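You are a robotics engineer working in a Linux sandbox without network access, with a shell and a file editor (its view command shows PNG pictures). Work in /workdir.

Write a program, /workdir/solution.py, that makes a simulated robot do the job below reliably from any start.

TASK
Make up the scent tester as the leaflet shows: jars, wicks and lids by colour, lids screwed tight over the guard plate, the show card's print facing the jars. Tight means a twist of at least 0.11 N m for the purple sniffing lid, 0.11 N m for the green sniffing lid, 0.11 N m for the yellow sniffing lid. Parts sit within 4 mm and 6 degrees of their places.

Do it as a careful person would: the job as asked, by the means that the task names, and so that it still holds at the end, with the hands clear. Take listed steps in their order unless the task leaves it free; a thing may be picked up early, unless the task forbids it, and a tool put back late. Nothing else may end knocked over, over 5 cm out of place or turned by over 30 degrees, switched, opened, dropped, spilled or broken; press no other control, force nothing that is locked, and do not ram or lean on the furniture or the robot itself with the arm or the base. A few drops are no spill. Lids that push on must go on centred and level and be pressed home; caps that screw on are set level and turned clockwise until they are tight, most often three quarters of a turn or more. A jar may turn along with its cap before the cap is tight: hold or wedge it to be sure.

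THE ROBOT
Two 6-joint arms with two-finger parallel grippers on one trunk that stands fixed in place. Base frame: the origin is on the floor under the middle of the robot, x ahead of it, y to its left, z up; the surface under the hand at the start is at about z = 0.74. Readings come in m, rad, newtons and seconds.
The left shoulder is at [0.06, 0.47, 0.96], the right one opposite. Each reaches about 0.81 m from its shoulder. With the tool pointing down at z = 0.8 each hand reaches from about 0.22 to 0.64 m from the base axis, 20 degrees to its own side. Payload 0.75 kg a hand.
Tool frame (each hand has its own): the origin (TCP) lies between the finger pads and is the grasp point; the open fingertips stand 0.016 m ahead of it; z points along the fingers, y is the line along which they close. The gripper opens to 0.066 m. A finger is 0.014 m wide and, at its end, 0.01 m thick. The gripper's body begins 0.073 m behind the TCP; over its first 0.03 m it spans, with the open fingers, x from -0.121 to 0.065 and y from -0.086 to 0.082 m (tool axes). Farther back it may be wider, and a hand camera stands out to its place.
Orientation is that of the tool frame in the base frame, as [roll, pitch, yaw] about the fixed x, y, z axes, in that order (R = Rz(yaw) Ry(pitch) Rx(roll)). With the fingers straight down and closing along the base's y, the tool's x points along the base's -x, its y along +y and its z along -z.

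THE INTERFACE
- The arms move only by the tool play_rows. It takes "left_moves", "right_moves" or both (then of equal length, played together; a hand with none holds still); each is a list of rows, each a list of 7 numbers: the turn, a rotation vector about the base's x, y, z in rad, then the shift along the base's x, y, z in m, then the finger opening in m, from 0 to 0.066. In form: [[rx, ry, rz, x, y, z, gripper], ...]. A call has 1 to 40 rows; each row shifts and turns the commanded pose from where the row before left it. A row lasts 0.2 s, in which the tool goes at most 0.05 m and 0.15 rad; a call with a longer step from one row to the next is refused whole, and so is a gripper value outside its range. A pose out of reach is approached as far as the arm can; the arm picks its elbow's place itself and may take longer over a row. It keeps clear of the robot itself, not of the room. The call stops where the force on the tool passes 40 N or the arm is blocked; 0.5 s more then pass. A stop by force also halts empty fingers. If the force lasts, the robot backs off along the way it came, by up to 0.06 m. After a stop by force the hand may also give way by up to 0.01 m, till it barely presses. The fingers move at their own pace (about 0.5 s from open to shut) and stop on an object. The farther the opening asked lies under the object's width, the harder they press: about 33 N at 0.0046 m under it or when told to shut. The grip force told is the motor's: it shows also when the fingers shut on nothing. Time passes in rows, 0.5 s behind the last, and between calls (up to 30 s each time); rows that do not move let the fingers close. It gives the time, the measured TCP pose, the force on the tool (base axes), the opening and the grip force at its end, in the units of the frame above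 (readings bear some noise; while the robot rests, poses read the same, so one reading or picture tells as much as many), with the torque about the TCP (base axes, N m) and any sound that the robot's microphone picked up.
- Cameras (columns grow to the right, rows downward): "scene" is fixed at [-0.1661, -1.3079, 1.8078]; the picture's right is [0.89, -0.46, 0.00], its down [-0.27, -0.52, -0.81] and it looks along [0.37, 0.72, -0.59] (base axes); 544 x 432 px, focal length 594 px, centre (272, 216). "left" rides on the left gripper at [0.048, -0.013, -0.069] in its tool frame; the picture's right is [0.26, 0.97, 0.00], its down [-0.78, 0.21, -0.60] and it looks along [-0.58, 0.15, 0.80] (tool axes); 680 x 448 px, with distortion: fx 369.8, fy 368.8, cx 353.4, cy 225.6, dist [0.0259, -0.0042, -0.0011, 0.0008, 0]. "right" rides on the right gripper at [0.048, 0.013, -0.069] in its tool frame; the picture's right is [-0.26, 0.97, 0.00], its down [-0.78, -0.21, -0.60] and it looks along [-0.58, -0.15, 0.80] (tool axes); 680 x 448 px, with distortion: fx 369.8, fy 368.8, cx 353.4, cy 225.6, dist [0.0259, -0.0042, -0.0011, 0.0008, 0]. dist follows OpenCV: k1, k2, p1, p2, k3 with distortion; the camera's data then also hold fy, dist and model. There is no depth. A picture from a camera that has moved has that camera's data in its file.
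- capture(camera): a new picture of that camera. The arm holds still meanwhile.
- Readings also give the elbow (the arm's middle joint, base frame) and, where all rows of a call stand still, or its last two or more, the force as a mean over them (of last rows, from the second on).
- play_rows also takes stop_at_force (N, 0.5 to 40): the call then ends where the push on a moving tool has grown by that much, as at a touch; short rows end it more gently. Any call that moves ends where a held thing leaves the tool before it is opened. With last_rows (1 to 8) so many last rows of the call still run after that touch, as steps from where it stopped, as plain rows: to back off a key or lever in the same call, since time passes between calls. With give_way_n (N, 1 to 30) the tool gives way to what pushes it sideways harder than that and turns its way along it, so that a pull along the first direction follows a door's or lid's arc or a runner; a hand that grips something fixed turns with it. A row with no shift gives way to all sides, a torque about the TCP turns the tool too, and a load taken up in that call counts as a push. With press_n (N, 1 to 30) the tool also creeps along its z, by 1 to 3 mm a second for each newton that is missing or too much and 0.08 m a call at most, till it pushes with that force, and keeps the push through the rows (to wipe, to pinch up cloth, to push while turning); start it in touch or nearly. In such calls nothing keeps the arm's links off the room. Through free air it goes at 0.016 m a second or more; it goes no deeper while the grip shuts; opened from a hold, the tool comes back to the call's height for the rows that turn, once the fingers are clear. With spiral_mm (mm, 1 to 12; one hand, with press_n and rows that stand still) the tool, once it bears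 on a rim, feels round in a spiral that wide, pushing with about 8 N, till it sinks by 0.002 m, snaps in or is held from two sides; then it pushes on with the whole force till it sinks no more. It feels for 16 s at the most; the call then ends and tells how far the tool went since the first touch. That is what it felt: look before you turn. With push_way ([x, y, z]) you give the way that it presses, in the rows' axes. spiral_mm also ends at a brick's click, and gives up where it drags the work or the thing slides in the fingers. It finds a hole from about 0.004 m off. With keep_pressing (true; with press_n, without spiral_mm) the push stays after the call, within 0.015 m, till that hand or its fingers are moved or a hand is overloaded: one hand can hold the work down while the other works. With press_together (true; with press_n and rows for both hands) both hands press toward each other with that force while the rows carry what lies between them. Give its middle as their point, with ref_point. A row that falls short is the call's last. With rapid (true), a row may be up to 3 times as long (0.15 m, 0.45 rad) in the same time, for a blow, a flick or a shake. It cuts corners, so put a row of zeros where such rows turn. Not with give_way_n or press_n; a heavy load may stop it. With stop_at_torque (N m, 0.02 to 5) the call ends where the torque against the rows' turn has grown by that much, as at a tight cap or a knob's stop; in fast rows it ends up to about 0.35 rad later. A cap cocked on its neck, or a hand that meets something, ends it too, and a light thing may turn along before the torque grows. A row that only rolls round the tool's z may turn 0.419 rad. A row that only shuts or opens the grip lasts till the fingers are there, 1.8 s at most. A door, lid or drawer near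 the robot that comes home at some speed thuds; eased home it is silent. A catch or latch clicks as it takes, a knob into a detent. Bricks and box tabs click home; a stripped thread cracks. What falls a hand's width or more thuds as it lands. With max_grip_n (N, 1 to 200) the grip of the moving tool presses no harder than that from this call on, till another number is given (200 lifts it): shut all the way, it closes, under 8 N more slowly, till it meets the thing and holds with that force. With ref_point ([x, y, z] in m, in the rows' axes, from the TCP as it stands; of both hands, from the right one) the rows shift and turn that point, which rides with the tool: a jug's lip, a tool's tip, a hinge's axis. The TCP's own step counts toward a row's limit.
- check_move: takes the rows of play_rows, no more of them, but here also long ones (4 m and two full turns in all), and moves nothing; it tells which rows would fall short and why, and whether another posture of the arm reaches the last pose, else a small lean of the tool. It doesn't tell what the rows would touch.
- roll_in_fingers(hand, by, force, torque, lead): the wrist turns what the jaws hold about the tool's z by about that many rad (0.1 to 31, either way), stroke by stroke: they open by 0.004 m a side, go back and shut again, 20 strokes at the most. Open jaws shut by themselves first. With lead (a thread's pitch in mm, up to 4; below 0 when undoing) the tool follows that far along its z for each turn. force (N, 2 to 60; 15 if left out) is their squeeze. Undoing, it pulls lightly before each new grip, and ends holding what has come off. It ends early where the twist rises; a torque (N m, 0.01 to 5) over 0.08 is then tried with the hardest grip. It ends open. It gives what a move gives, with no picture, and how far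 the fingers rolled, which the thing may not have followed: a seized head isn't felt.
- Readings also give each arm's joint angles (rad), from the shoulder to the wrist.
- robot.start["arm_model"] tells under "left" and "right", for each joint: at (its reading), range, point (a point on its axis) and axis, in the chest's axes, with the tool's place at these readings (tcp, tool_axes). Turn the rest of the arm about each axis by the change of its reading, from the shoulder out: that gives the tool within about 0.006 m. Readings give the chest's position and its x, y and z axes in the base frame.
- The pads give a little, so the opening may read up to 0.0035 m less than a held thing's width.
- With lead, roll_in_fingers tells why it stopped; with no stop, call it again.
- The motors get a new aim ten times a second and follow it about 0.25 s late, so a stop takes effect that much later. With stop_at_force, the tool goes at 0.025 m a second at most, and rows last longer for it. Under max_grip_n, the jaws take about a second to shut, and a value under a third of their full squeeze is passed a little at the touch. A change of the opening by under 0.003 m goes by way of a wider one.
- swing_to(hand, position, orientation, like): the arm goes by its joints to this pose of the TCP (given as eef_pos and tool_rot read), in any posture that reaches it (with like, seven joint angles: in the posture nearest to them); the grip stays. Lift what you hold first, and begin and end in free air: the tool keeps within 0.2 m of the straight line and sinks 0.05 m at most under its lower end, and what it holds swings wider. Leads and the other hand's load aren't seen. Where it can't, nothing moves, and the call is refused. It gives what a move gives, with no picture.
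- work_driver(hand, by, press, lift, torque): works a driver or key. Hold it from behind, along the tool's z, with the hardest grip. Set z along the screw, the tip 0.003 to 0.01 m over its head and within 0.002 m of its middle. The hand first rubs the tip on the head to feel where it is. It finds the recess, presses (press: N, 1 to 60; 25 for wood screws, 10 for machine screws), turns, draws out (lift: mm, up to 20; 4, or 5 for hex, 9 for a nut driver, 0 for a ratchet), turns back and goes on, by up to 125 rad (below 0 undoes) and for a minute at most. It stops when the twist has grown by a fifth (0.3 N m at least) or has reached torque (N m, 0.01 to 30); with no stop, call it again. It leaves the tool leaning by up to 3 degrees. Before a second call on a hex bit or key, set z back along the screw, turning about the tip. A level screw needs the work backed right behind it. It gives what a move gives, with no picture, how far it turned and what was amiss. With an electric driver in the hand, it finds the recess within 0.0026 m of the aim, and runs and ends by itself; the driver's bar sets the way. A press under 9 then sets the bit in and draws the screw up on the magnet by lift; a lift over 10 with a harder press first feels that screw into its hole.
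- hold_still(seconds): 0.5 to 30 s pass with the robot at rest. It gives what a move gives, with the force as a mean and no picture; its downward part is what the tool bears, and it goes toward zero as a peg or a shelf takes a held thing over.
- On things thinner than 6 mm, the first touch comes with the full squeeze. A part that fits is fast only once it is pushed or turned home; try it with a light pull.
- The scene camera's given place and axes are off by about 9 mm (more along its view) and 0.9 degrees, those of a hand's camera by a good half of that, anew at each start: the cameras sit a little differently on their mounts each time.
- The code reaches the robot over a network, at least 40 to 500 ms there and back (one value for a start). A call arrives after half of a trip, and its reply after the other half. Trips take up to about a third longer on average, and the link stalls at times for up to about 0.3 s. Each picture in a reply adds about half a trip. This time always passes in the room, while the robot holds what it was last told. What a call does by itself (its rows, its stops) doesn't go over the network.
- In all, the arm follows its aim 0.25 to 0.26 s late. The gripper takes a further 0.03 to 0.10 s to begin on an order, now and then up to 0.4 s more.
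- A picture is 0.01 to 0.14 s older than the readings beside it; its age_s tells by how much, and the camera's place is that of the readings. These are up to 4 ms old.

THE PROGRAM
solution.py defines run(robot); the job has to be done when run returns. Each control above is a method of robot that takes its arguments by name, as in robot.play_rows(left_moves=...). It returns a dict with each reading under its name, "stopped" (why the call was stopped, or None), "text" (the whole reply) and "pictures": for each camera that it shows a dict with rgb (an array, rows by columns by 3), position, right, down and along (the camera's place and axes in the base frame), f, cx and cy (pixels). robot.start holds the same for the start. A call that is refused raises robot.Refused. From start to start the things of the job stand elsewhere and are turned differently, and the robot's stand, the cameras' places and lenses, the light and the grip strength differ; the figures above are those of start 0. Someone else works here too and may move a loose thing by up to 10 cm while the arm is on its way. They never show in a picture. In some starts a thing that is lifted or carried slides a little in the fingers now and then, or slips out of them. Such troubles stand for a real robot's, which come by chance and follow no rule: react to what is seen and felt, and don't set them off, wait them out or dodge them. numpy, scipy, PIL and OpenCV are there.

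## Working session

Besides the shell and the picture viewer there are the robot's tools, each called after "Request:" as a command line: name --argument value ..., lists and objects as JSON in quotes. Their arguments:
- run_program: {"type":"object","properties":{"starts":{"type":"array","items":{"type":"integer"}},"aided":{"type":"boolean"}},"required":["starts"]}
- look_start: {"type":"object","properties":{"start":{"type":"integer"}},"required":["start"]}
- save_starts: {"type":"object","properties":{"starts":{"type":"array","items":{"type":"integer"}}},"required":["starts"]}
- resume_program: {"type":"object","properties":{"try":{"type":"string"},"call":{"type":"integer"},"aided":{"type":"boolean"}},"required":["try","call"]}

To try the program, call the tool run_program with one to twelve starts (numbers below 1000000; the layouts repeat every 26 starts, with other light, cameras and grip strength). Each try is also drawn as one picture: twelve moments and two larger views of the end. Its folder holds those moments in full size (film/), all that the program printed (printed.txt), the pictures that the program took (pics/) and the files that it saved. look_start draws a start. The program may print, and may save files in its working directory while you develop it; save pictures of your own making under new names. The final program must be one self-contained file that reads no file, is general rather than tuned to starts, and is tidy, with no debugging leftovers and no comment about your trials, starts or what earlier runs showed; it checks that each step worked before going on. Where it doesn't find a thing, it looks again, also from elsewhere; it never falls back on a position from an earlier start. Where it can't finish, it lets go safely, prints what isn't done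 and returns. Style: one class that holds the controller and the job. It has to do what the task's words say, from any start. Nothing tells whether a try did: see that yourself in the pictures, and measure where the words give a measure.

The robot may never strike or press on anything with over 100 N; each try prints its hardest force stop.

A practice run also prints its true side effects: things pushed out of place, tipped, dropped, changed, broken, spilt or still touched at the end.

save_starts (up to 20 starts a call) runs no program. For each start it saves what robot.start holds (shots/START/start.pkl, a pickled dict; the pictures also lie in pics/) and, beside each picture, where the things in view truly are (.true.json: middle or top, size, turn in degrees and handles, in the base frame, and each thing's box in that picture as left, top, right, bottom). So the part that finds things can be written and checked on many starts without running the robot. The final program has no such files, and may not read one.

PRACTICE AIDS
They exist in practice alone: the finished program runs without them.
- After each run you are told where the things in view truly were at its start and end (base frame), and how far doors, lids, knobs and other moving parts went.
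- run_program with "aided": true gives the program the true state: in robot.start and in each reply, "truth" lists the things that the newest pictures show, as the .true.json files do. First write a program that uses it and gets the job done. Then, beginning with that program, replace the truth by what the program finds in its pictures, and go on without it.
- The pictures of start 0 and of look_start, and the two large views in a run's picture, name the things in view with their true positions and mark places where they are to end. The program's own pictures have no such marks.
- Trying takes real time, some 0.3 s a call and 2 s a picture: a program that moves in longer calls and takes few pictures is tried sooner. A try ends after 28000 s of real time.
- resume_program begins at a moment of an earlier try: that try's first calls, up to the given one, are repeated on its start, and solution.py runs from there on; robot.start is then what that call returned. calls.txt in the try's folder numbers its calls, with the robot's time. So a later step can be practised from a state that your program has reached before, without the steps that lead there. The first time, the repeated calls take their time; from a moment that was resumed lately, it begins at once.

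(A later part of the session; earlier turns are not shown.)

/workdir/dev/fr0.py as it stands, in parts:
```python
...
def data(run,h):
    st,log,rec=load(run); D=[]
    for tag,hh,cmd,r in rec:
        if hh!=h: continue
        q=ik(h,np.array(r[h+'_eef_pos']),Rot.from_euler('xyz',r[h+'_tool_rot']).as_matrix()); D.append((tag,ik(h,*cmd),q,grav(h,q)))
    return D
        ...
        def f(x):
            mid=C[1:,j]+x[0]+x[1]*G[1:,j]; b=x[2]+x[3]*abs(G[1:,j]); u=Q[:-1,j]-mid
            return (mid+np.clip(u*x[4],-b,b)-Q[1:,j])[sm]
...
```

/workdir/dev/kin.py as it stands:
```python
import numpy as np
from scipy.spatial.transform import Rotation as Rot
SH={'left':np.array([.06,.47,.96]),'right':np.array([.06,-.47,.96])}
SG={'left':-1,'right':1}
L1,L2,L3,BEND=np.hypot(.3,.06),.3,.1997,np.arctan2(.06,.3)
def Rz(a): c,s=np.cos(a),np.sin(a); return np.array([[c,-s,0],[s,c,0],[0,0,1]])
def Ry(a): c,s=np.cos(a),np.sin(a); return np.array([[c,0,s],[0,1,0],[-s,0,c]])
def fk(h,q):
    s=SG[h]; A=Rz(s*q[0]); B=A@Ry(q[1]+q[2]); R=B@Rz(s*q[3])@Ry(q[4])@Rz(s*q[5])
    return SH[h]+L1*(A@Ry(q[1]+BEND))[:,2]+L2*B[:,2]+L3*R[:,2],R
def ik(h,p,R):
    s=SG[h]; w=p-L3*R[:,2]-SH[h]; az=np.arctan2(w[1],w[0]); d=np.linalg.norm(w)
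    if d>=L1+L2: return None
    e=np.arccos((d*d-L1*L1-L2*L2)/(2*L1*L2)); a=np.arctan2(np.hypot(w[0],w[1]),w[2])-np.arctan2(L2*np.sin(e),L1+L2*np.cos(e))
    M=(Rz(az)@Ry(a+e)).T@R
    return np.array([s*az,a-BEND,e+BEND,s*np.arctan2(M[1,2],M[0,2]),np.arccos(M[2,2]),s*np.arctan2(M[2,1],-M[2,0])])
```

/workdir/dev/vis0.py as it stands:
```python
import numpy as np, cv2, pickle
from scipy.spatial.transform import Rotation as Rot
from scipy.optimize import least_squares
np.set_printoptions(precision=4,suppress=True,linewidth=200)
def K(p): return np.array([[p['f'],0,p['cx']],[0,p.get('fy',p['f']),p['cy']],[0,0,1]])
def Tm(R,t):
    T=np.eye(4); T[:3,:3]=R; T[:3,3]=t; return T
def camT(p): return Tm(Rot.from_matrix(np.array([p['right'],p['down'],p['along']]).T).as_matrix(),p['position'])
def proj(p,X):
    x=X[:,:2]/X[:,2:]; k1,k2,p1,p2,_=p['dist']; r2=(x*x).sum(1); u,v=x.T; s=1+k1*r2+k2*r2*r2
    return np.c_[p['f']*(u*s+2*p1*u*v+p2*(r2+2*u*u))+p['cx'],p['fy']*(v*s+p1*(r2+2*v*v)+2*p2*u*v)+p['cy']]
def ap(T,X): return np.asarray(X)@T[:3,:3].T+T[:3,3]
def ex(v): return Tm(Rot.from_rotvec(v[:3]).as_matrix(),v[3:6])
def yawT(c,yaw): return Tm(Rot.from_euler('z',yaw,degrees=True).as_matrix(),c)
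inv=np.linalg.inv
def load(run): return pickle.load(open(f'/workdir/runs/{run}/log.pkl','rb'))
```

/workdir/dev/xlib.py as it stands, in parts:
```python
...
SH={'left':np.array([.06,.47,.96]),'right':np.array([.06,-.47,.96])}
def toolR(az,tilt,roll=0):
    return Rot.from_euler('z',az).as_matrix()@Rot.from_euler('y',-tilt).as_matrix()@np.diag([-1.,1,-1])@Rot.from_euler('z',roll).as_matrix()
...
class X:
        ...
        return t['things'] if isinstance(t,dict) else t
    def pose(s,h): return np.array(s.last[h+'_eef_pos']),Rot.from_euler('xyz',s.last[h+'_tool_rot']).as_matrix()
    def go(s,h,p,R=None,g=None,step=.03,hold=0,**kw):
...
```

```bash
cd /workdir/dev; cat > fr1.py <<'E'
from fr0 import *
D=data('006_start6','right'); st,log,rec=load('006_start6'); R=[r for r in rec if r[1]=='right']
np.set_printoptions(linewidth=200,formatter={'float':lambda v:'%5.0f'%v})
for i in range(1,75):
    t,c,q,g=D[i]; print('%5s'%t,'dcmd',1e3*(c-D[i-1][1]),'dq',1e3*(q-D[i-1][2]),'err',1e3*(q-c),'%.2f'%(R[i][3]['clock']-R[i-1][3]['clock']))
E
python fr1.py
```

```text
 hold dcmd [    0     0     0     0     0     0] dq [   -0     3    -4     1     1    -1] err [   -5   -12     8    19    19    -8] 1.80
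 hold dcmd [    0     0     0     0     0     0] dq [    0     2    -3    -0     2     0] err [   -4   -10     5    19    20    -8] 1.80
 zero dcmd [    0     0     0     0     0     0] dq [    1    -1     2    -1    -4     1] err [   -4   -11     7    19    17    -7] 1.10
 zero dcmd [    0     0     0     0     0     0] dq [    0     1    -1    -0     1     0] err [   -4   -10     5    19    17    -7] 1.00
 zero dcmd [    0     0     0     0     0     0] dq [    0     0    -1    -0     1     0] err [   -3   -10     4    19    18    -6] 1.10
 zero dcmd [    0     0     0     0     0     0] dq [   -0    -1     1     1    -2    -1] err [   -4   -11     5    20    16    -7] 1.00
small dcmd [    2     0     0     2    -2    -2] dq [    0     1    -1     0     0     0] err [   -6    -9     4    18    18    -6] 1.00
 hold dcmd [    0     0     0     0     0     0] dq [    0     0    -1    -0     0     0] err [   -5    -9     3    18    19    -6] 1.40
small dcmd [   -0     0     0    -0     2     0] dq [    0     0    -1    -0     0     0] err [   -5    -8     3    18    17    -6] 1.00
small dcmd [   -0    -4    -8     0     0     0] dq [   -0    -0    -1     1    -2    -6] err [   -5    -5    10    19    15   -12] 1.00
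small dcmd [   -0    -3    -8    -0     0    -0] dq [    0     0    -3     2    -4    -1] err [   -5    -1    15    21    11   -12] 1.10
small dcmd [   11   -26    73    -0    21   -48] dq [    4     1    46    -1    17   -47] err [  -12    25   -12    21     7   -11] 1.10
small dcmd [   -3     3     3     3    -5     4] dq [   -1    -1     9     3    -0    -2] err [   -9    21    -5    21    12   -17] 1.00
small dcmd [  -29   -10     0    22   -22     0] dq [  -22    -5     0    18   -15     2] err [   -2    26    -5    17    19   -15] 1.10
 hold dcmd [    0     0     0     0     0     0] dq [   -2    -2     1     3    -7     0] err [   -4    24    -4    21    12   -15] 1.30
small dcmd [   18     0    -0    24    38     9] dq [   17    -1     1    19    35     8] err [   -5    23    -3    16     9   -17] 1.10
small dcmd [   -3    10    -0    -3     0    -0] dq [    0     0    -1     1     3     5] err [   -2    13    -4    20    12   -12] 1.00
small dcmd [    9   -10     0   -10   -41     3] dq [    0    -1     1    -4   -33    -3] err [  -10    22    -3    26    21   -18] 1.10
small dcmd [    0    63     0    -2    -6     0] dq [    2    23     2    -5   -15     2] err [   -9   -17    -1    24    11   -16] 1.00
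small dcmd [   -2    -0    -0   -31    -8   -14] dq [   -0     5     1   -29    -3   -10] err [   -7   -12    -0    25    16   -12] 1.10
small dcmd [   -0    -0     0    -0    -3     0] dq [    1     1    -1    -6     1     0] err [   -6   -10    -1    19    19   -12] 1.00
 hold dcmd [    0     0     0     0     0     0] dq [    0     0     0    -0    -0    -1] err [   -6   -10    -1    19    19   -13] 1.40
small dcmd [  -16    -1   -43   -15     0     7] dq [  -13    -0   -34   -11    -3    -1] err [   -3    -9     9    23    17   -21] 1.00
small dcmd [    0     0    30   -25   -24    47] dq [   -2     1    12   -19   -22    42] err [   -5    -9    -9    29    19   -25] 1.00
small dcmd [   -2    -1    14     5    13    -6] dq [   -4     0    18    -1     3     1] err [   -7    -7    -4    24     9   -19] 1.30
small dcmd [    5    15     0    -3     0    49] dq [    4     5     3    -5     2    52] err [   -8   -17    -1    21    12   -16] 1.10
small dcmd [    8   -13    -0     0     0    -0] dq [    4     4     0    -0     0    -1] err [  -12    -0    -1    21    12   -17] 1.10
small dcmd [    5    18     0    -0    10     0] dq [    4     3     1     2     7    -2] err [  -12   -15    -0    22    10   -19] 1.00
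 hold dcmd [    0     0     0     0     0     0] dq [    2     0     1     0     0     0] err [  -11   -15     1    23    10   -19] 1.40
small dcmd [   20     0   -55    61    46     0] dq [   25     3   -42    56    44     6] err [   -6   -11    14    18     8   -12] 1.10
small dcmd [   -0   -19    23     4     5    -3] dq [    0    -0     8     5    -0     0] err [   -5     7    -1    18     3    -9] 1.00
small dcmd [    0    19    -8    -9     0   -20] dq [   -0    -1     3    -4     1   -22] err [   -5   -12    10    24     4   -12] 1.10
small dcmd [    0     0   -64    16     0    22] dq [    0     3   -57     9     1    19] err [   -4    -9    17    17     5   -15] 1.00
small dcmd [    4    -0   -16    -4    -2    -0] dq [    4     3   -15    -2     1     5] err [   -4    -6    18    18     8    -9] 1.00
small dcmd [   -5     0    14    14     7   -39] dq [   -2     0    -2    13     1   -34] err [   -1    -6     1    18     2    -4] 1.10
 hold dcmd [    0     0     0     0     0     0] dq [   -0    -1     2     0    -2    -0] err [   -1    -7     3    18     1    -5] 1.30
small dcmd [   10     0     0     2    22     3] dq [    2     0     2     4    24    -3] err [   -9    -6     5    20     2   -11] 1.10
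  big dcmd [   14   151  -240    -2  -253   380] dq [   18   135  -211     1  -250   374] err [   -5   -22    34    22     5   -17] 1.80
 hold dcmd [    0     0     0     0     0     0] dq [    0     3    -6     1    -1    -0] err [   -5   -19    28    23     4   -17] 1.90
 hold dcmd [    0     0     0     0     0     0] dq [    0     1    -3    -0     2     0] err [   -4   -17    24    23     6   -17] 1.80
 zero dcmd [    0     0     0     0     0     0] dq [    0    -1     2     0    -2    -0] err [   -4   -18    26    23     4   -17] 1.00
 zero dcmd [    0     0     0     0     0     0] dq [    1     1    -1    -2     1     2] err [   -4   -17    24    22     5   -15] 1.10
 zero dcmd [    0     0     0     0     0     0] dq [    0     0    -1    -0     0     0] err [   -4   -17    24    22     5   -15] 1.00
 zero dcmd [    0     0     0     0     0     0] dq [    0    -1     1     0    -2    -0] err [   -4   -17    25    22     2   -15] 1.00
small dcmd [   -4     0     0   -22    31    50] dq [   -0     1    -1   -25    16    52] err [   -0   -17    23    18   -13   -14] 1.10
 hold dcmd [    0     0     0     0     0     0] dq [   -0     0     1     0     1    -1] err [   -0   -16    24    18   -12   -15] 1.30
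small dcmd [    0   -37    32     0    19   -42] dq [   -0     1    13    -2    26   -31] err [   -1    22     5    16    -5    -4] 1.00
small dcmd [    2     0   -10    -0    -4    -3] dq [   -0    -1     2     2     1    -8] err [   -3    20    17    18     0    -9] 1.10
small dcmd [   -0    -3    21    -6     1    -0] dq [    0     0     9    -5    -0    -2] err [   -2    23     5    19    -0   -11] 1.00
small dcmd [    2    -0     8    -0     3    -5] dq [   -1    -2     9     3    -1    -6] err [   -5    21     6    21    -4   -12] 1.10
small dcmd [    0     0     0   -17    -0    33] dq [    2     0    -0   -17     2    30] err [   -3    21     6    21    -2   -14] 1.00
small dcmd [    2     0     0    -2     0    -2] dq [   -0     0    -1    -0     3    -0] err [   -5    22     5    24     1   -13] 1.10
 hold dcmd [    0     0     0     0     0     0] dq [    0    -1     1    -0    -0     0] err [   -5    21     6    23     0   -13] 1.30
small dcmd [    4     0   -29    -3   -16   -14] dq [    5     0   -22    -5    -7    -7] err [   -3    21    12    21     9    -5] 1.00
small dcmd [   -1     0    -4     6    -1     3] dq [   -0    -1    -4     2    -9    -1] err [   -3    20    13    17     2   -10] 1.10
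small dcmd [   12     0    34    12    17    23] dq [    6    -0    29    15     4     7] err [  -10    20     8    21   -11   -26] 1.00
small dcmd [    0    -0     9   -18     0   -22] dq [    3     0     2   -14    10    -9] err [   -7    20     1    25    -1   -14] 1.00
small dcmd [  -22     0    -0     1    -0     2] dq [  -16    -1    11    -5    -4     1] err [   -1    19    12    19    -5   -15] 1.10
small dcmd [    4     0   -19    -1    -0   -18] dq [   -2    -1    -7     3     2   -13] err [   -7    18    24    23    -3   -11] 1.10
 hold dcmd [    0     0     0     0     0     0] dq [    1    -0    -2    -4     1    -1] err [   -6    18    22    19    -2   -11] 1.30
small dcmd [   -2     9    -4     2     0    -3] dq [    0    -1     1     1    -5    -1] err [   -4     8    27    18    -7    -9] 1.10
small dcmd [   -1    -9     1     2    -0    -0] dq [    0     0    -5    -1     4     1] err [   -3    17    21    15    -3    -8] 1.00
small dcmd [    1     0     0    -0     0   -13] dq [   -0    -1    -1     2    -0   -19] err [   -4    16    19    16    -3   -14] 1.10
small dcmd [    2    18   -15    -4     0     8] dq [    0    -0    -9    -0    -2     5] err [   -6    -2    25    20    -5   -17] 1.00
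small dcmd [   -0   -18   -33    79     0    24] dq [    1     0   -34    70     3    25] err [   -5    17    25    11    -2   -15] 1.10
small dcmd [   -5    -0     6     0     0    -2] dq [   -2     0    -2     8    -2    -2] err [   -2    17    16    20    -4   -16] 1.00
 hold dcmd [    0     0     0     0     0     0] dq [   -0    -1     2     1    -2    -1] err [   -2    16    18    20    -6   -17] 1.30
small dcmd [    3     0     0    -0    -0     7] dq [    0    -1     1    -2    -1    10] err [   -5    15    19    18    -7   -14] 1.10
small dcmd [  -16    -0   -56    21    -0    -0] dq [  -15    -1   -47    21     2    -4] err [   -4    14    28    19    -5   -17] 1.00
small dcmd [    7     7     0    -0     0    12] dq [    2     0    -3     3     0    11] err [   -9     7    25    22    -5   -18] 1.10
small dcmd [    0    -7     0     0     0    -0] dq [    2    -1    -2    -1     1     3] err [   -7    14    23    22    -4   -15] 1.00
small dcmd [    9     0    27     0   -29     8] dq [    7     0     9    -2   -22     5] err [   -9    14     5    19     3   -18] 1.00
small dcmd [  -13    53    16     0   -53     5] dq [  -10    25    20     4   -57    -2] err [   -6   -14     8    24    -1   -25] 1.30
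 hold dcmd [    0     0     0     0     0     0] dq [   -0     3     1    -0    -3     0] err [   -6   -11    10    24    -4   -25] 1.30
```

```bash
cd /workdir/dev; cat > e4.py <<'E'
def run(robot):
    x=X(robot); rec=[]
    def keep(h,tag): rec.append((tag,h,x.cmd[h],{k:v for k,v in x.last.items() if k not in('pictures','text','truth')}))
    x.go('left',[.3,.35,1.0],toolR(0,0)); h='right'
    for r in (.585,.5):
        az=.7; p=np.array([.06+r*np.cos(az),SH[h][1]+r*np.sin(az),.87]); R=toolR(az,0); x.go(h,p,R,hold=5); keep(h,'big'); q0=ik(h,p,R)
        for j,st in ((2,.006),(4,.005),(5,.005),(0,.003),(1,.012)):
            q=q0.copy()
            for d in [1]*7+[-1]*7:
                q[j]+=d*st; x.go(h,*fk(h,q),hold=0); keep(h,'j%d'%j)
        for hold in (0,4):
          for k in range(3):
            x.go(h,p+[0,0,.03],R,hold=hold); keep(h,'up%d'%hold); x.go(h,p,R,hold=hold); keep(h,'dn%d'%hold)
        for k in range(3):
            x.go(h,p+[0,0,.03],R,step=.005); keep(h,'ups'); x.go(h,p,R,step=.005); keep(h,'dns')
    pickle.dump((robot.start,x.log,rec),open('log.pkl','wb'))
E
cat xlib.py kin.py e4.py > ../solution.py
```

```text
(no output)
```

Request:
run_program --starts '[7]' --aided true

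```text
start 7: the program ran to its end; ended at 197 s after 179 calls; force stops 0; side effects: none; picture: runs/007_start7/film.png
truly, at the start (base frame, m): tester base middle [0.438, -0.029, 0.754], turned 136.0 degrees; purple scent jar middle [0.641, 0.184, 0.77], turned 30.0 degrees; purple scent wick middle [0.651, 0.266, 0.762], turned 134.0 degrees; green scent jar middle [0.396, 0.13, 0.77], turned 175.0 degrees; green scent wick middle [0.51, 0.161, 0.762], turned 42.0 degrees; yellow scent jar middle [0.429, 0.205, 0.77], turned 98.0 degrees; yellow scent wick middle [0.45, 0.265, 0.762], turned 0.0 degrees; guard plate middle [0.598, 0.017, 0.747], turned -92.0 degrees; teal show card middle [0.617, -0.267, 0.801], turned -98.0 degrees; purple sniffing lid middle [0.437, -0.316, 0.748], turned 14.0 degrees; green sniffing lid middle [0.49, -0.218, 0.748], turned 134.0 degrees; yellow sniffing lid middle [0.403, -0.219, 0.748], turned 120.0 degrees; card holder middle [0.619, -0.268, 0.752], turned -98.0 degrees; small left-foot grey bear slipper middle [0.387, 0.461, 0.773], turned -88.0 degrees
truly, at the end (base frame, m): tester base middle [0.438, -0.029, 0.754], turned 136.0 degrees; purple scent jar middle [0.641, 0.184, 0.77], turned 30.0 degrees; purple scent wick middle [0.651, 0.266, 0.762], turned 134.0 degrees; green scent jar middle [0.396, 0.13, 0.77], turned 175.0 degrees; green scent wick middle [0.51, 0.161, 0.762], turned 42.0 degrees; yellow scent jar middle [0.429, 0.205, 0.77], turned 98.0 degrees; yellow scent wick middle [0.45, 0.265, 0.762], turned 0.0 degrees; guard plate middle [0.598, 0.017, 0.747], turned -92.0 degrees; teal show card middle [0.617, -0.267, 0.801], turned -98.0 degrees; purple sniffing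 lid middle [0.437, -0.316, 0.748], turned 14.0 degrees; green sniffing lid middle [0.49, -0.218, 0.748], turned 134.0 degrees; yellow sniffing lid middle [0.403, -0.219, 0.748], turned 120.0 degrees; card holder middle [0.619, -0.268, 0.752], turned -98.0 degrees; small left-foot grey bear slipper middle [0.387, 0.461, 0.773], turned -88.0 degrees; small right-foot purple rabbit slipper middle [0.388, 0.558, 0.768], turned 85.0 degrees; ticket holder middle [0.595, 0.455, 0.75], turned -90.0 degrees
```

```bash
cd /workdir/dev; cat > fr2.py <<'E'
from fr0 import *
D=data('007_start7','right'); st,log,rec=load('007_start7')
J=np.array([np.delete(r[3]['right_joint angles'],2) for r in rec])
last=None
for i,(t,c,q,g) in enumerate(D):
    if t[0]=='j':
        j=int(t[1])
        if t!=last: print(); print(t,end=' ')
        print('%3.0f(%3.0f)'%(1e3*(q[j]-c[j]),1e3*(J[i,j]-c[j])),end=' ')
    else:
        if last and last[0]=='j': print()
        print('%5s'%t,1e3*(q-c),1e3*Rz(-.7)@(fk('right',q)[0]-fk('right',c)[0]))
    last=t
E
python fr2.py
```

```text
  big [ -4.4 -25.9  50.1  15.6 -18.2  -4.4] [ -4.3   0.5   0.1]

j2  41( 37)  39( 33)  32( 27)  28( 29)  32( 29)  33( 26)  36( 34)  22( 21)  20( 15)  28( 24)  17( 20)  28( 26)  17( 12)  11(  8) 
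j4  -5(  0)  -6( -5) -18(-15)  -7( -5)  -6( -6) -10( -8)  -7( -4)  -1(  1)  -1(  2)   3(  4) -11(-10)  -5( -2) -10( -9)  -8( -4) 
j5  -9(-10)  -7( -8)  -6( -8) -12(-11) -14(-15) -10(-11) -15(-14) -10( -9)  -5( -4)  -2( -3)   1(  1)  -2( -3)  -1( -2)   4(  3) 
j0  -9( -8)  -9( -8)  -9( -9)  -9( -9)  -8( -8)  -7( -8)  -7( -7)  -4( -4)  -4( -3)  -4( -3)  -3( -2)  -3( -3)  -2( -1)  -1( -2) 
j1 -13(-11) -21(-18) -22(-19) -24(-19) -27(-24) -26(-26) -20(-17)  -7( -5)   3(  7)  15( 19)  19( 24)  32( 33)  28( 31)  34( 36) 
  up0 [ -5.5  -2.2  25.9  17.6  -6.6  -5.2] [ -2.9   0.3  -6.4]
  dn0 [ -5.7  24.6  23.3  17.4  -7.8  -5.5] [ -5.8   0.2 -21.2]
  up0 [ -5.3  -2.6  41.2  16.5 -17.5  -5.4] [ -3.4   0.2 -10.7]
  dn0 [ -5.4  23.8   2.2  17.4   4.1  -6.1] [ -3.6   0.3 -14.5]
  up0 [ -5.6  -3.3  39.8  17.5 -17.4  -5.6] [ -3.1   0.2  -9.9]
  dn0 [ -5.3  20.5  19.4  17.4  -4.9  -5.1] [ -5.1   0.4 -17.7]
  up4 [ -5.3  -1.3  33.6  16.5 -11.2  -5.3] [ -3.4   0.2  -9.2]
  dn4 [ -5.6  23.0  19.2  17.4  -7.1  -5.5] [ -4.8   0.2 -19.1]
  up4 [ -5.7  -5.2  29.9  17.6 -10.5  -5.5] [ -2.6   0.2  -5.8]
  dn4 [ -5.7  20.5  15.7  17.4  -3.1  -5.5] [ -4.6   0.1 -16.6]
  up4 [ -5.5  -5.5  44.8  17.5 -18.2  -5.4] [ -3.7   0.3 -10.1]
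  dn4 [ -5.8  18.9  26.9  17.4 -10.7  -6.7] [ -5.3   0.1 -19.0]
  ups [ -5.9  -4.9  22.2  17.6  -6.1  -5.6] [ -2.2   0.1  -3.7]
  dns [ -5.6  20.5  24.4  17.4  -8.9  -5.4] [ -5.3   0.2 -19.2]
  ups [ -6.5  -7.9  43.1  17.5 -16.1  -6.4] [ -3.7  -0.3  -8.2]
  dns [ -5.8  19.0  14.3  17.4  -1.2  -5.6] [ -4.5   0.1 -15.3]
  ups [ -6.0  -6.9  20.3  17.6  -4.3  -5.7] [ -2.1   0.0  -2.0]
  dns [ -6.0  17.2  21.2  17.4  -7.3  -6.8] [ -4.6   0.0 -16.3]
  big [ -7.2  18.2  16.1  16.4  -3.2 -13.6] [ -6.1  -0.5 -13.5]

j2  11(  7)  11(  8)  11(  9)   9(  5)  11( 10)  13( 11)   9(  5)  12( 12)  17( 15)  23( 21)  22( 18)  16( 14)  21( 16)  15( 12) 
j4  -2(  1)  -6( -4)  -1( -1)   2(  3)  -2(  0)   0(  0)  -7( -5)  -2(  0)   4(  5)   0(  1)   6(  8)   4(  4)   6(  9)  -0(  0) 
j5 -18(-19) -15(-17) -16(-17) -21(-22) -21(-22) -17(-16) -16(-18) -12(-13)  -6( -8)  -5( -6)   1( -1)  -7( -7)  -2( -2) -14(-16) 
j0 -10(-10) -11(-10)  -8( -9) -10(-10)  -9( -8)  -9( -9) -11(-11)  -8( -8)  -8( -8)  -8( -9)  -8( -7)  -6( -6)  -6( -7)  -5( -5) 
j1  -8( -5) -15(-14) -12(-10) -20(-17) -17(-15) -17(-15) -20(-18)  -8( -6)   4(  6)  16( 18)  28( 30)  24( 26)  27( 28)  26( 28) 
  up0 [ -8.0  24.6  18.7  15.7  -1.1 -15.9] [ -6.8  -0.9 -17.5]
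  dn0 [ -8.1 -10.0   0.7  16.6   9.4 -15.3] [ -1.2  -0.9   4.8]
  up0 [ -7.7  23.7  18.9  15.8  -2.4 -14.6] [ -6.6  -0.8 -17.1]
  dn0 [ -7.9 -10.2   0.7  16.6   9.7 -15.1] [ -1.2  -0.8   4.9]
  up0 [ -6.7  22.8  14.8  15.9   0.6 -12.6] [ -5.9  -0.3 -15.5]
  dn0 [ -6.8  -9.7  -0.4  16.6  10.3 -14.0] [ -1.1  -0.3   5.0]
  up4 [ -6.6  21.3  17.8  15.8   1.1 -14.4] [ -6.7  -0.2 -15.6]
  dn4 [ -7.1 -10.7   5.9  16.6   5.0 -14.4] [ -1.8  -0.4   3.7]
  up4 [ -6.6  23.0  17.3  15.7   1.9 -14.4] [ -6.9  -0.2 -16.3]
  dn4 [ -5.7 -12.1   4.5  14.5   5.8 -12.2] [ -1.4  -0.1   4.8]
  up4 [ -6.6  21.4  15.2  15.8   1.6 -14.5] [ -6.1  -0.2 -14.9]
  dn4 [ -5.7 -12.4   3.2  14.5   5.3 -12.3] [ -0.9  -0.1   5.3]
  ups [ -6.3  21.5  15.6  15.8   1.0 -13.2] [ -6.1  -0.1 -15.1]
  dns [ -6.4 -12.4  -2.8  15.5  10.3 -13.3] [ -0.1  -0.3   7.0]
  ups [ -6.4  21.9  16.4  15.8   1.9 -13.3] [ -6.5  -0.1 -15.5]
  dns [ -5.6 -12.1  -1.1  14.5  11.4 -12.0] [ -0.9  -0.1   6.4]
  ups [ -6.0  21.3  11.4  15.8   4.4 -13.8] [ -5.6   0.1 -13.8]
  dns [ -5.1 -12.1   1.0  14.5   7.3 -11.6] [ -0.7   0.2   5.8]
```

```bash
mkdir -p /workdir/dev/src; cd /workdir/dev; cat > src/a_geom.py <<'E'
"""Makes up the scent tester: jars, wicks, guard plate, lids and show card.

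Both arms first calibrate themselves on the tester base. Every part is then found, picked,
measured in the fingers, set in its place and checked by the two hand cameras.
Lengths are in metres, angles in radians, poses are 4 x 4 matrices in the base frame.
"""
from types import SimpleNamespace as Record

import cv2
import numpy as np
from scipy.ndimage import gaussian_filter1d
from scipy.optimize import least_squares
from scipy.spatial import ConvexHull
from scipy.spatial.transform import Rotation

MM = 0.001
DEG = np.pi / 180
TABLE = 0.74
HANDS = ("left", "right")
OPEN = 0.066
inv = np.linalg.inv
norm = np.linalg.norm


# ---------------------------------------------------------------- poses

def shift(x=0.0, y=0.0, z=0.0):
    """Translation; like turn, it takes arrays and then gives a stack of poses."""
    xyz = np.stack(np.broadcast_arrays(x, y, z), -1)
    pose = np.tile(np.eye(4), xyz.shape[:-1] + (1, 1))
    pose[..., :3, 3] = xyz
    return pose


def turn(axis, angle):
    i, j = {"x": (1, 2), "y": (2, 0), "z": (0, 1)}[axis]
    pose = np.tile(np.eye(4), np.shape(angle) + (1, 1))
    pose[..., i, i] = pose[..., j, j] = np.cos(angle)
    pose[..., j, i] = np.sin(angle)
    pose[..., i, j] = -np.sin(angle)
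    return pose


def motion(step):
    """Pose from a rotation vector and a translation."""
    pose = shift(*step[3:])
    pose[:3, :3] = Rotation.from_rotvec(step[:3]).as_matrix()
    return pose


def as_step(pose):
    return np.r_[Rotation.from_matrix(pose[:3, :3]).as_rotvec(), pose[:3, 3]]


def difference(goal, pose):
    """Turn and shift, in base axes, that lead from pose to goal."""
    return np.r_[Rotation.from_matrix(goal[:3, :3] @ pose[:3, :3].T).as_rotvec(), goal[:3, 3] - pose[:3, 3]]


def apply(pose, points):
    return np.asarray(points) @ np.swapaxes(pose[..., :3, :3], -1, -2) + pose[..., None, :3, 3]


def heading(pose):
    return np.arctan2(pose[1, 0], pose[0, 0])


def grid(*axes):
    return [a.ravel() for a in np.meshgrid(*axes, indexing="ij")]


def pointing_down(azimuth, tilt):
    """Tool orientation with the camera looking along azimuth and the fingers tilted that way."""
    return turn("z", azimuth) @ turn("y", np.pi - np.asarray(tilt))


# ---------------------------------------------------------------- the arms

SIDE = {"left": 1.0, "right": -1.0}
UPPER_ARM, ELBOW_BEND = np.hypot(0.3, 0.06), np.arctan2(0.06, 0.3)
FOREARM, HAND_LENGTH = 0.3, 0.1997
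JOINT_LOW = np.array([-2.0, -1.6, ELBOW_BEND + 0.38, -2.0, 0.25, -2.9])
JOINT_HIGH = np.array([2.0, 1.15, 2.7, 2.0, 2.1, 2.9])
JOINT_SAG = np.array([-7, 5, 12, 18, 5, -12]) * 1e-3      # mean of reading minus aim
JOINT_PLAY = np.array([3, 17, 7, 4, 5, 6]) * 1e-3         # friction's share of it, either way
CALIBRATION_SPREAD = np.array([0.01] * 3 + [0.005] * 3 + [0.04] * 6 + [0.02] * 3 + [0.007] * 3)


def shoulder(hand):
    return shift(0.06, 0.47 * SIDE[hand], 0.96)


def forward(hand, joints):
    """Tool pose relative to the shoulder."""
    q, s = np.moveaxis(joints, -1, 0), -SIDE[hand]
    return (turn("z", s * q[0]) @ turn("y", q[1] + ELBOW_BEND) @ shift(z=UPPER_ARM)
            @ turn("y", q[2] - ELBOW_BEND) @ shift(z=FOREARM) @ turn("z", s * q[3])
            @ turn("y", q[4]) @ turn("z", s * q[5]) @ shift(z=HAND_LENGTH))


def inverse(hand, pose):
    """Joints for a tool pose relative to the shoulder; out of reach, the elbow comes out straight."""
    s = -SIDE[hand]
    x, y, z = np.moveaxis(pose[..., :3, 3] - HAND_LENGTH * pose[..., :3, 2], -1, 0)
    cosine = (x * x + y * y + z * z - UPPER_ARM ** 2 - FOREARM ** 2) / (2 * UPPER_ARM * FOREARM)
    elbow, waist = np.arccos(np.clip(cosine, -1, 1)), np.arctan2(y, x)
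    lean = np.arctan2(np.hypot(x, y), z) - np.arctan2(FOREARM * np.sin(elbow), UPPER_ARM + FOREARM * np.cos(elbow))
    wrist = turn("y", -lean - elbow) @ turn("z", -waist) @ pose
    return np.stack([s * waist, lean - ELBOW_BEND, elbow + ELBOW_BEND,
                     s * np.arctan2(wrist[..., 1, 2], wrist[..., 0, 2]), np.arccos(np.clip(wrist[..., 2, 2], -1, 1)),
                     s * np.arctan2(wrist[..., 2, 1], -wrist[..., 2, 0])], -1)


def joint_margin(joints):
    return np.minimum(joints - JOINT_LOW, JOINT_HIGH - joints).min(-1)


def read_tool(reply, hand):
    pose = shift(*reply[hand + "_eef_pos"])
    pose[:3, :3] = Rotation.from_euler("xyz", reply[hand + "_tool_rot"]).as_matrix()
    return pose


def read_camera(picture):
    pose = shift(*picture["position"])
    axes = np.array([picture["right"], picture["down"], picture["along"]]).T
    pose[:3, :3] = Rotation.from_matrix(axes).as_matrix()
    return pose
E
cat > t_kin.py <<'E'
exec(open('src/a_geom.py').read()); import kin,pickle
rng=np.random.default_rng(0); q=rng.uniform(JOINT_LOW,JOINT_HIGH,(5,6))
for h in HANDS:
    T=shoulder(h)@forward(h,q); print(abs(T[0,:3,3]-kin.fk(h,q[0])[0]).max(),abs(T[0,:3,:3]-kin.fk(h,q[0])[1]).max(),abs(inverse(h,forward(h,q))-q).max(1))
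import xlib; print(abs(pointing_down(.3,.2)[:3,:3]-xlib.toolR(.3,.2)).max())
st=pickle.load(open('../shots/0/start.pkl','rb')); print({k:v for k,v in st['pictures']['left'].items() if k!='rgb'})
for s in range(4):
  st=pickle.load(open(f'../shots/{s}/start.pkl','rb'))
  for h in HANDS: print(np.round(as_step(inv(read_tool(st,h))@read_camera(st['pictures'][h]))*1000,2))
E
python t_kin.py
```

```text
0.0 2.7755575615628914e-17 [3.14159265e+00 1.11022302e-16 3.14159265e+00 3.16940745e+00
 2.22044605e-16]
0.0 2.7755575615628914e-17 [3.14159265e+00 1.11022302e-16 3.14159265e+00 3.16940745e+00
 2.22044605e-16]
3.0531133177191805e-16
{'position': array([0.2821, 0.1158, 1.0761]), 'right': array([-0.2586,  0.9659,  0.0111]), 'down': array([0.7796, 0.2019, 0.5928]), 'along': array([ 0.5704,  0.162 , -0.8053]), 'f': 369.8, 'cx': 353.4, 'cy': 225.6, 'fy': 368.8, 'dist': array([ 0.0259, -0.0042, -0.0011,  0.0008,  0.    ]), 'model': 'radial', 'age_s': 0.045}
[-544.15 -417.82 1265.38   48.44  -13.13  -69.58]
[-449.63 -580.06 1759.14   47.54   11.97  -69.68]
[-544.6  -419.63 1262.03   47.78  -11.94  -69.54]
[-449.67 -583.4  1757.75   48.44   13.09  -69.3 ]
[-542.96 -419.62 1264.59   47.11  -13.19  -69.55]
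[-449.17 -582.1  1759.67   46.9    12.6   -69.54]
[-543.82 -417.8  1264.29   48.14  -11.83  -69.76]
[-448.78 -582.36 1757.37   48.59   12.64  -69.3 ]
```

```bash
cd /workdir/dev; cat > t_m.py <<'E'
exec(open('src/a_geom.py').read()); import pickle
np.set_printoptions(precision=2,suppress=True,linewidth=200)
out=pickle.load(open('/tmp/fits2.pkl','rb'))
for run in ('005_start1','005_start2'):
  st=pickle.load(open(f'../runs/{run}/log.pkl','rb'))[0]
  for h in HANDS:
    V=[o for o in out if o[0]==run and o[2]==h]
    M=np.array([as_step(inv(read_tool(o[4][3],h))@read_camera(o[3])) for o in V])*1000
    print(run,h,'start',1000*as_step(inv(read_tool(st,h))@read_camera(st['pictures'][h])),'median',np.median(M,0),'std',M[:12].std(0),M[12:18].std(0))
print(M[:12]-np.median(M,0))
E
python t_m.py; cat e2.py
```

```text
005_start1 left start [-544.6  -419.63 1262.03   47.78  -11.94  -69.54] median [-545.46 -418.96 1263.81   48.29  -12.03  -69.65] std [1.92 2.66 2.06 0.5  0.36 0.52] [0.45 0.58 0.59 0.07 0.11 0.06]
005_start1 right start [-449.67 -583.4  1757.75   48.44   13.09  -69.3 ] median [-447.96 -583.71 1757.97   47.5    13.48  -69.47] std [2.83 2.18 1.55 0.57 0.51 0.45] [1.07 0.5  0.88 0.13 0.05 0.17]
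005_start2 left start [-542.96 -419.62 1264.59   47.11  -13.19  -69.55] median [-543.47 -418.62 1264.2    47.04  -12.54  -69.6 ] std [2.1  2.47 2.41 0.41 0.72 0.51] [0.4  0.41 0.39 0.1  0.07 0.11]
005_start2 right start [-449.17 -582.1  1759.67   46.9    12.6   -69.54] median [-448.23 -582.15 1759.34   47.26   12.08  -69.5 ] std [2.05 1.44 2.04 0.68 0.65 0.37] [0.9  0.7  0.24 0.15 0.09 0.09]
[[ 0.65  3.87  0.24 -1.04  0.1   0.18]
 [-1.06 -0.07 -0.19 -0.38  1.56 -0.26]
 [-1.01 -0.36 -5.56  0.15  0.07  0.36]
 [ 0.08 -0.05 -4.37  0.98 -1.17  0.75]
 [ 1.09 -0.38 -0.05 -0.33  0.17 -0.17]
 [ 4.83  0.76 -2.14 -0.14 -0.87  0.19]
 [-4.05  0.01  0.11  0.17 -0.38 -0.31]
 [-0.85 -0.01 -0.5   0.67 -0.17  0.16]
 [ 0.93 -0.74  0.17  0.77  0.4   0.32]
 [-0.79  1.21 -2.1   1.12 -0.3   0.36]
 [ 0.02  0.91  1.41 -0.59  0.15 -0.37]
 [ 2.32 -2.62  0.81 -0.74 -0.05 -0.55]]
def run(robot):
    x=X(robot); D=np.radians; rec=[]
    def go(h,p,R=None,tag='',**kw):
        x.go(h,p,R,**kw); rec.append((tag,h,x.cmd[h],{k:v for k,v in x.last.items() if k not in('pictures','text','truth')}))
    def snap(h,tag):
        d=x.r.capture(camera=h); x.log.append((tag,h,d,rec[-1]))
    b=np.array(x.truth['tester base']['centre']); rng=np.random.default_rng(1)
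    for h in SH: go(h,[.3,-SG[h]*.35,1.0],toolR(0,0))
    for h in SH:
        az0=azim(h,b); n=0; first=True
        while n<12:
            az=az0+rng.uniform(-1.3,1.3); R=Rot.from_rotvec(rng.uniform(-.45,.45,3)*[1,1,0]).as_matrix()@toolR(az,-.1)
            al=R@np.array([-.58,-.15*SG[h],.8]); p=b-al*rng.uniform(.1,.22)
            q=ik(h,p,R)
            if q is None or q[2]<.5 or p[2]<.865 or abs(q[3])>1 or q[4]>2.1 or p[0]>.52: continue
            n+=1; go(h,p,R,'view'); snap(h,'view')
        R=toolR(az0,0); al=R@np.array([-.58,-.15*SG[h],.8]); p=b-al*.135
        go(h,p,R,'view'); 
        for g in (.066,.05,.036,.02,.008,0.):
            go(h,p,R,'fing',g=g,hold=2); snap(h,'fing')
        go(h,p,R,g=.066)
        for ax in (np.array([np.cos(az0),np.sin(az0),0]),np.array([-np.sin(az0),np.cos(az0),0]),np.array([0,0,1.])):
            for k in (2,4,6,8,10,12,10,8,6,4,2,0,-2,-4,-6):
                go(h,p+ax*k*.001,R,'small')
                if k in (12,-6) or (k==4 and abs(ax[2])<.5): snap(h,'small')
        go(h,[.3,-SG[h]*.35,1.0],toolR(0,0))
    pickle.dump((robot.start,x.log,rec),open('log.pkl','wb'))
```

```bash
cd /workdir/dev; cat > t_m.py <<'E'
exec(open('src/a_geom.py').read()); import pickle
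np.set_printoptions(linewidth=200,formatter={'float':lambda v:'%5.1f'%v})
out=pickle.load(open('/tmp/fits2.pkl','rb'))
for run in ('005_start2',):
  for h in HANDS[1:]:
    V=[o for o in out if o[0]==run and o[2]==h]
    M=motion(np.mean([as_step(inv(read_tool(o[4][3],h))@read_camera(o[3])) for o in V[:13]],0))
    for o in V:
        qe=inverse(h,inv(shoulder(h))@read_tool(o[4][3],h)); qc=inverse(h,inv(shoulder(h))@read_camera(o[3])@inv(M)); qj=np.delete(o[4][3][h+'_joint angles'],2)
        print('%5s'%o[1],'eef-cam',1e3*(qe-qc),'joint-cam',1e3*(qj-qc),'joint-eef',1e3*(qj-qe))
E
python t_m.py
```

```text
 view eef-cam [  0.5  -5.0   8.1  -1.9  -5.4   0.0] joint-cam [ -0.1  -2.8   5.8  -1.0  -5.1  -2.0] joint-eef [ -0.6   2.2  -2.3   1.0   0.4  -2.0]
 view eef-cam [ -0.5  -4.2  10.5   1.7  -4.2  -4.1] joint-cam [ -0.8  -1.5   6.8   2.2  -1.5  -3.4] joint-eef [ -0.2   2.7  -3.7   0.5   2.7   0.7]
 view eef-cam [ -1.1  -0.0  -0.8   1.8   2.2   2.1] joint-cam [ -1.8   2.5  -3.5   3.7   2.8  -1.9] joint-eef [ -0.7   2.5  -2.7   2.0   0.5  -3.9]
 view eef-cam [  3.1  -1.1   0.2   0.1   2.5   5.9] joint-cam [  3.4   0.3  -3.4  -0.7   5.6   5.5] joint-eef [  0.2   1.4  -3.6  -0.8   3.1  -0.4]
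 view eef-cam [ -0.3  -1.3   3.3   0.5  -2.2  -1.5] joint-cam [  1.1   0.5   1.1   0.2  -0.9  -0.8] joint-eef [  1.4   1.8  -2.2  -0.3   1.3   0.7]
 view eef-cam [  0.4  -7.9  14.4   3.8  -8.5   2.4] joint-cam [  1.9  -5.7   8.8   2.6  -4.6   0.6] joint-eef [  1.5   2.2  -5.6  -1.1   3.8  -1.7]
 view eef-cam [  1.8  -0.9   1.8  -3.7  -2.1   1.5] joint-cam [  2.2   1.0  -2.4  -5.4   1.3   0.6] joint-eef [  0.4   1.9  -4.2  -1.7   3.4  -1.0]
 view eef-cam [  1.3   1.7  -2.9  -1.0   1.5   0.6] joint-cam [ -0.1   3.8  -6.0  -1.6   2.3  -0.8] joint-eef [ -1.3   2.1  -3.1  -0.5   0.8  -1.4]
 view eef-cam [ -1.6   0.3  -2.2   1.5   1.6  -4.0] joint-cam [ -1.0   1.6  -3.7   0.9   3.2  -3.7] joint-eef [  0.6   1.2  -1.5  -0.6   1.6   0.3]
 view eef-cam [  2.6  -0.4  -0.3  -2.5   0.3   5.9] joint-cam [  2.8   1.7  -2.1  -2.5   2.6   5.2] joint-eef [  0.2   2.1  -1.8   0.0   2.3  -0.7]
 view eef-cam [  0.1  -2.3   5.6  -0.9  -3.9  -2.9] joint-cam [  0.8   0.1   1.7  -1.7  -1.4  -2.6] joint-eef [  0.7   2.4  -3.9  -0.8   2.5   0.3]
 view eef-cam [  0.1  -3.5   8.4   2.2  -5.2  -3.1] joint-cam [  0.6   0.3   1.6   3.3  -2.8  -2.3] joint-eef [  0.5   3.8  -6.8   1.1   2.4   0.8]
 fing eef-cam [ -0.5  -0.8   2.0   0.9  -1.6  -2.0] joint-cam [  1.1   1.4  -1.1  -0.1   0.4  -0.1] joint-eef [  1.6   2.2  -3.2  -1.0   2.0   1.9]
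 fing eef-cam [  0.4  -1.1   2.7  -1.2  -2.4  -0.1] joint-cam [  1.1   2.5  -1.9  -0.1   0.6  -0.2] joint-eef [  0.6   3.6  -4.6   1.1   2.9  -0.1]
 fing eef-cam [ -0.1  -0.8   2.2   0.4  -2.2  -0.9] joint-cam [  1.2   2.3  -4.0  -0.5   0.7  -0.1] joint-eef [  1.3   3.2  -6.2  -0.9   2.9   0.8]
 fing eef-cam [  0.1  -1.1   2.3  -0.1  -2.4  -0.9] joint-cam [  1.3   1.9  -4.2  -1.0   1.1  -2.1] joint-eef [  1.3   3.0  -6.5  -0.9   3.5  -1.2]
 fing eef-cam [ -0.0   1.8  -3.3  -0.5   2.1  -1.0] joint-cam [ -0.7   1.8  -5.2  -1.5   1.9  -2.2] joint-eef [ -0.7   0.0  -1.9  -1.0  -0.2  -1.2]
 fing eef-cam [  0.1   1.0  -1.8  -0.9   1.3  -1.0] joint-cam [ -0.5   2.9  -4.1   0.1   1.6  -2.2] joint-eef [ -0.7   1.9  -2.3   1.0   0.4  -1.2]
small eef-cam [ -0.0  -0.4   1.2  -0.2  -0.1  -0.9] joint-cam [ -0.4   2.5  -2.8  -1.0   0.8  -0.4] joint-eef [ -0.4   2.9  -4.0  -0.8   0.9   0.4]
small eef-cam [  0.1  -2.6   4.1   0.5  -2.3   0.1] joint-cam [ -0.6   1.7  -0.9   0.8   1.2  -0.3] joint-eef [ -0.7   4.3  -5.0   0.3   3.5  -0.4]
small eef-cam [  0.0   1.1  -1.4  -0.6  -0.1  -0.4] joint-cam [ -0.7   3.9  -4.4   0.5   1.9  -2.4] joint-eef [ -0.7   2.9  -3.0   1.1   2.0  -2.0]
small eef-cam [  0.8   1.5  -2.0  -0.7   0.9  -0.4] joint-cam [ -0.3   3.2  -3.1   0.3   2.0  -2.1] joint-eef [ -1.1   1.8  -1.1   1.0   1.2  -1.7]
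small eef-cam [ -0.5   0.6  -1.3   0.2   1.2  -1.0] joint-cam [ -0.0   2.6  -2.0  -0.0   0.9  -1.2] joint-eef [  0.5   2.0  -0.7  -0.2  -0.4  -0.2]
small eef-cam [  0.3   0.9  -1.1  -0.1   0.8  -1.3] joint-cam [  0.2   2.8  -3.7  -0.4   1.7  -2.0] joint-eef [ -0.1   2.0  -2.6  -0.4   0.9  -0.8]
small eef-cam [ -0.2   0.3  -1.2  -0.2   2.1  -0.5] joint-cam [  0.3   1.2  -0.8  -0.5   0.8  -0.8] joint-eef [  0.5   0.9   0.4  -0.2  -1.3  -0.3]
small eef-cam [  0.2   0.4  -0.9  -0.3   1.3   0.2] joint-cam [ -0.8   1.4  -1.2  -0.3   1.4  -1.5] joint-eef [ -0.9   0.9  -0.3  -0.1   0.2  -1.7]
small eef-cam [  0.3  -1.3   2.9   0.1  -2.5  -1.2] joint-cam [ -0.2   1.7  -0.5  -0.2  -0.2  -2.8] joint-eef [ -0.5   3.0  -3.5  -0.3   2.3  -1.7]
small eef-cam [  0.9   1.1  -2.9  -1.1   1.8  -0.6] joint-cam [ -0.3   2.9  -3.7  -0.9   2.7  -2.6] joint-eef [ -1.2   1.8  -0.9   0.2   0.9  -1.9]
```

```bash
cd /workdir/dev; cat > t_m.py <<'E'
exec(open('src/a_geom.py').read()); import pickle
np.set_printoptions(linewidth=200,formatter={'float':lambda v:'%6.2f'%v})
out=pickle.load(open('/tmp/fits2.pkl','rb'))
N={h:np.mean([as_step(inv(read_tool(st,h))@read_camera(st['pictures'][h])) for st in [pickle.load(open(f'../shots/{s}/start.pkl','rb')) for s in range(26)]],0) for h in HANDS}
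for h in HANDS: print(h,np.round(N[h],5).tolist(),1e3*np.std([as_step(inv(read_tool(st,h))@read_camera(st['pictures'][h])) for st in [pickle.load(open(f'../shots/{s}/start.pkl','rb')) for s in range(26)]],0))
for run in ('005_start1','005_start2','005_start4'):
  st=pickle.load(open(f'../runs/{run}/log.pkl','rb'))[0]
  for h in HANDS:
    V=[o for o in out if o[0]==run and o[2]==h]
    M=(np.array([as_step(inv(read_tool(o[4][3],h))@read_camera(o[3])) for o in V])-N[h])*1000
    print(run,h,'start',1000*(as_step(inv(read_tool(st,h))@read_camera(st['pictures'][h]))-N[h]),'views',M[:12].mean(0),'fing',M[12:18].mean(0),'small',M[18:].mean(0)[3:])
E
python t_m.py
```

```text
left [-0.54383, -0.4185, 1.26398, 0.04767, -0.01251, -0.0695] [  1.03   1.16   0.93   0.68   0.73   0.26]
right [-0.44834, -0.58218, 1.75876, 0.0478, 0.01281, -0.06947] [  1.09   1.28   0.87   0.79   0.73   0.15]
005_start1 left start [ -0.77  -1.13  -1.96   0.11   0.57  -0.04] views [ -1.58  -0.21  -0.40   0.52   0.16  -0.14] fing [ -1.50  -0.34  -0.38   0.59   0.59  -0.14] small [  0.65   0.55  -0.07]
005_start1 right start [ -1.33  -1.22  -1.01   0.64   0.28   0.17] views [ -0.19  -1.33  -1.06  -0.38   0.42   0.05] fing [  0.56  -1.75  -0.94  -0.15   0.74  -0.16] small [ -0.23   0.62  -0.01]
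005_start2 left start [  0.87  -1.12   0.61  -0.57  -0.67  -0.06] views [  0.52  -0.24   0.31  -0.62  -0.05  -0.22] fing [  0.21  -0.33   0.26  -0.57  -0.08  -0.18] small [ -0.77   0.06  -0.16]
005_start2 right start [ -0.83   0.07   0.91  -0.90  -0.21  -0.07] views [  0.29   0.24  -0.44  -0.49  -0.77   0.03] fing [  0.81   0.30   0.74  -0.52  -0.69  -0.10] small [ -0.50  -0.79   0.01]
005_start4 left start [  1.68  -0.87  -1.72  -0.47  -1.03   0.27] views [ -0.46  -0.58  -0.61  -1.06  -0.12   0.56] fing [  0.17  -1.25  -1.53  -1.28  -0.38   0.36] small [ -1.31  -0.18   0.35]
005_start4 right start [  2.50  -1.73  -1.19  -1.26  -0.06   0.14] views [  0.85   0.21  -0.29  -0.70  -0.67   0.02] fing [  1.44  -0.19  -0.50  -0.71  -1.05  -0.21] small [ -0.56  -1.21   0.00]
```

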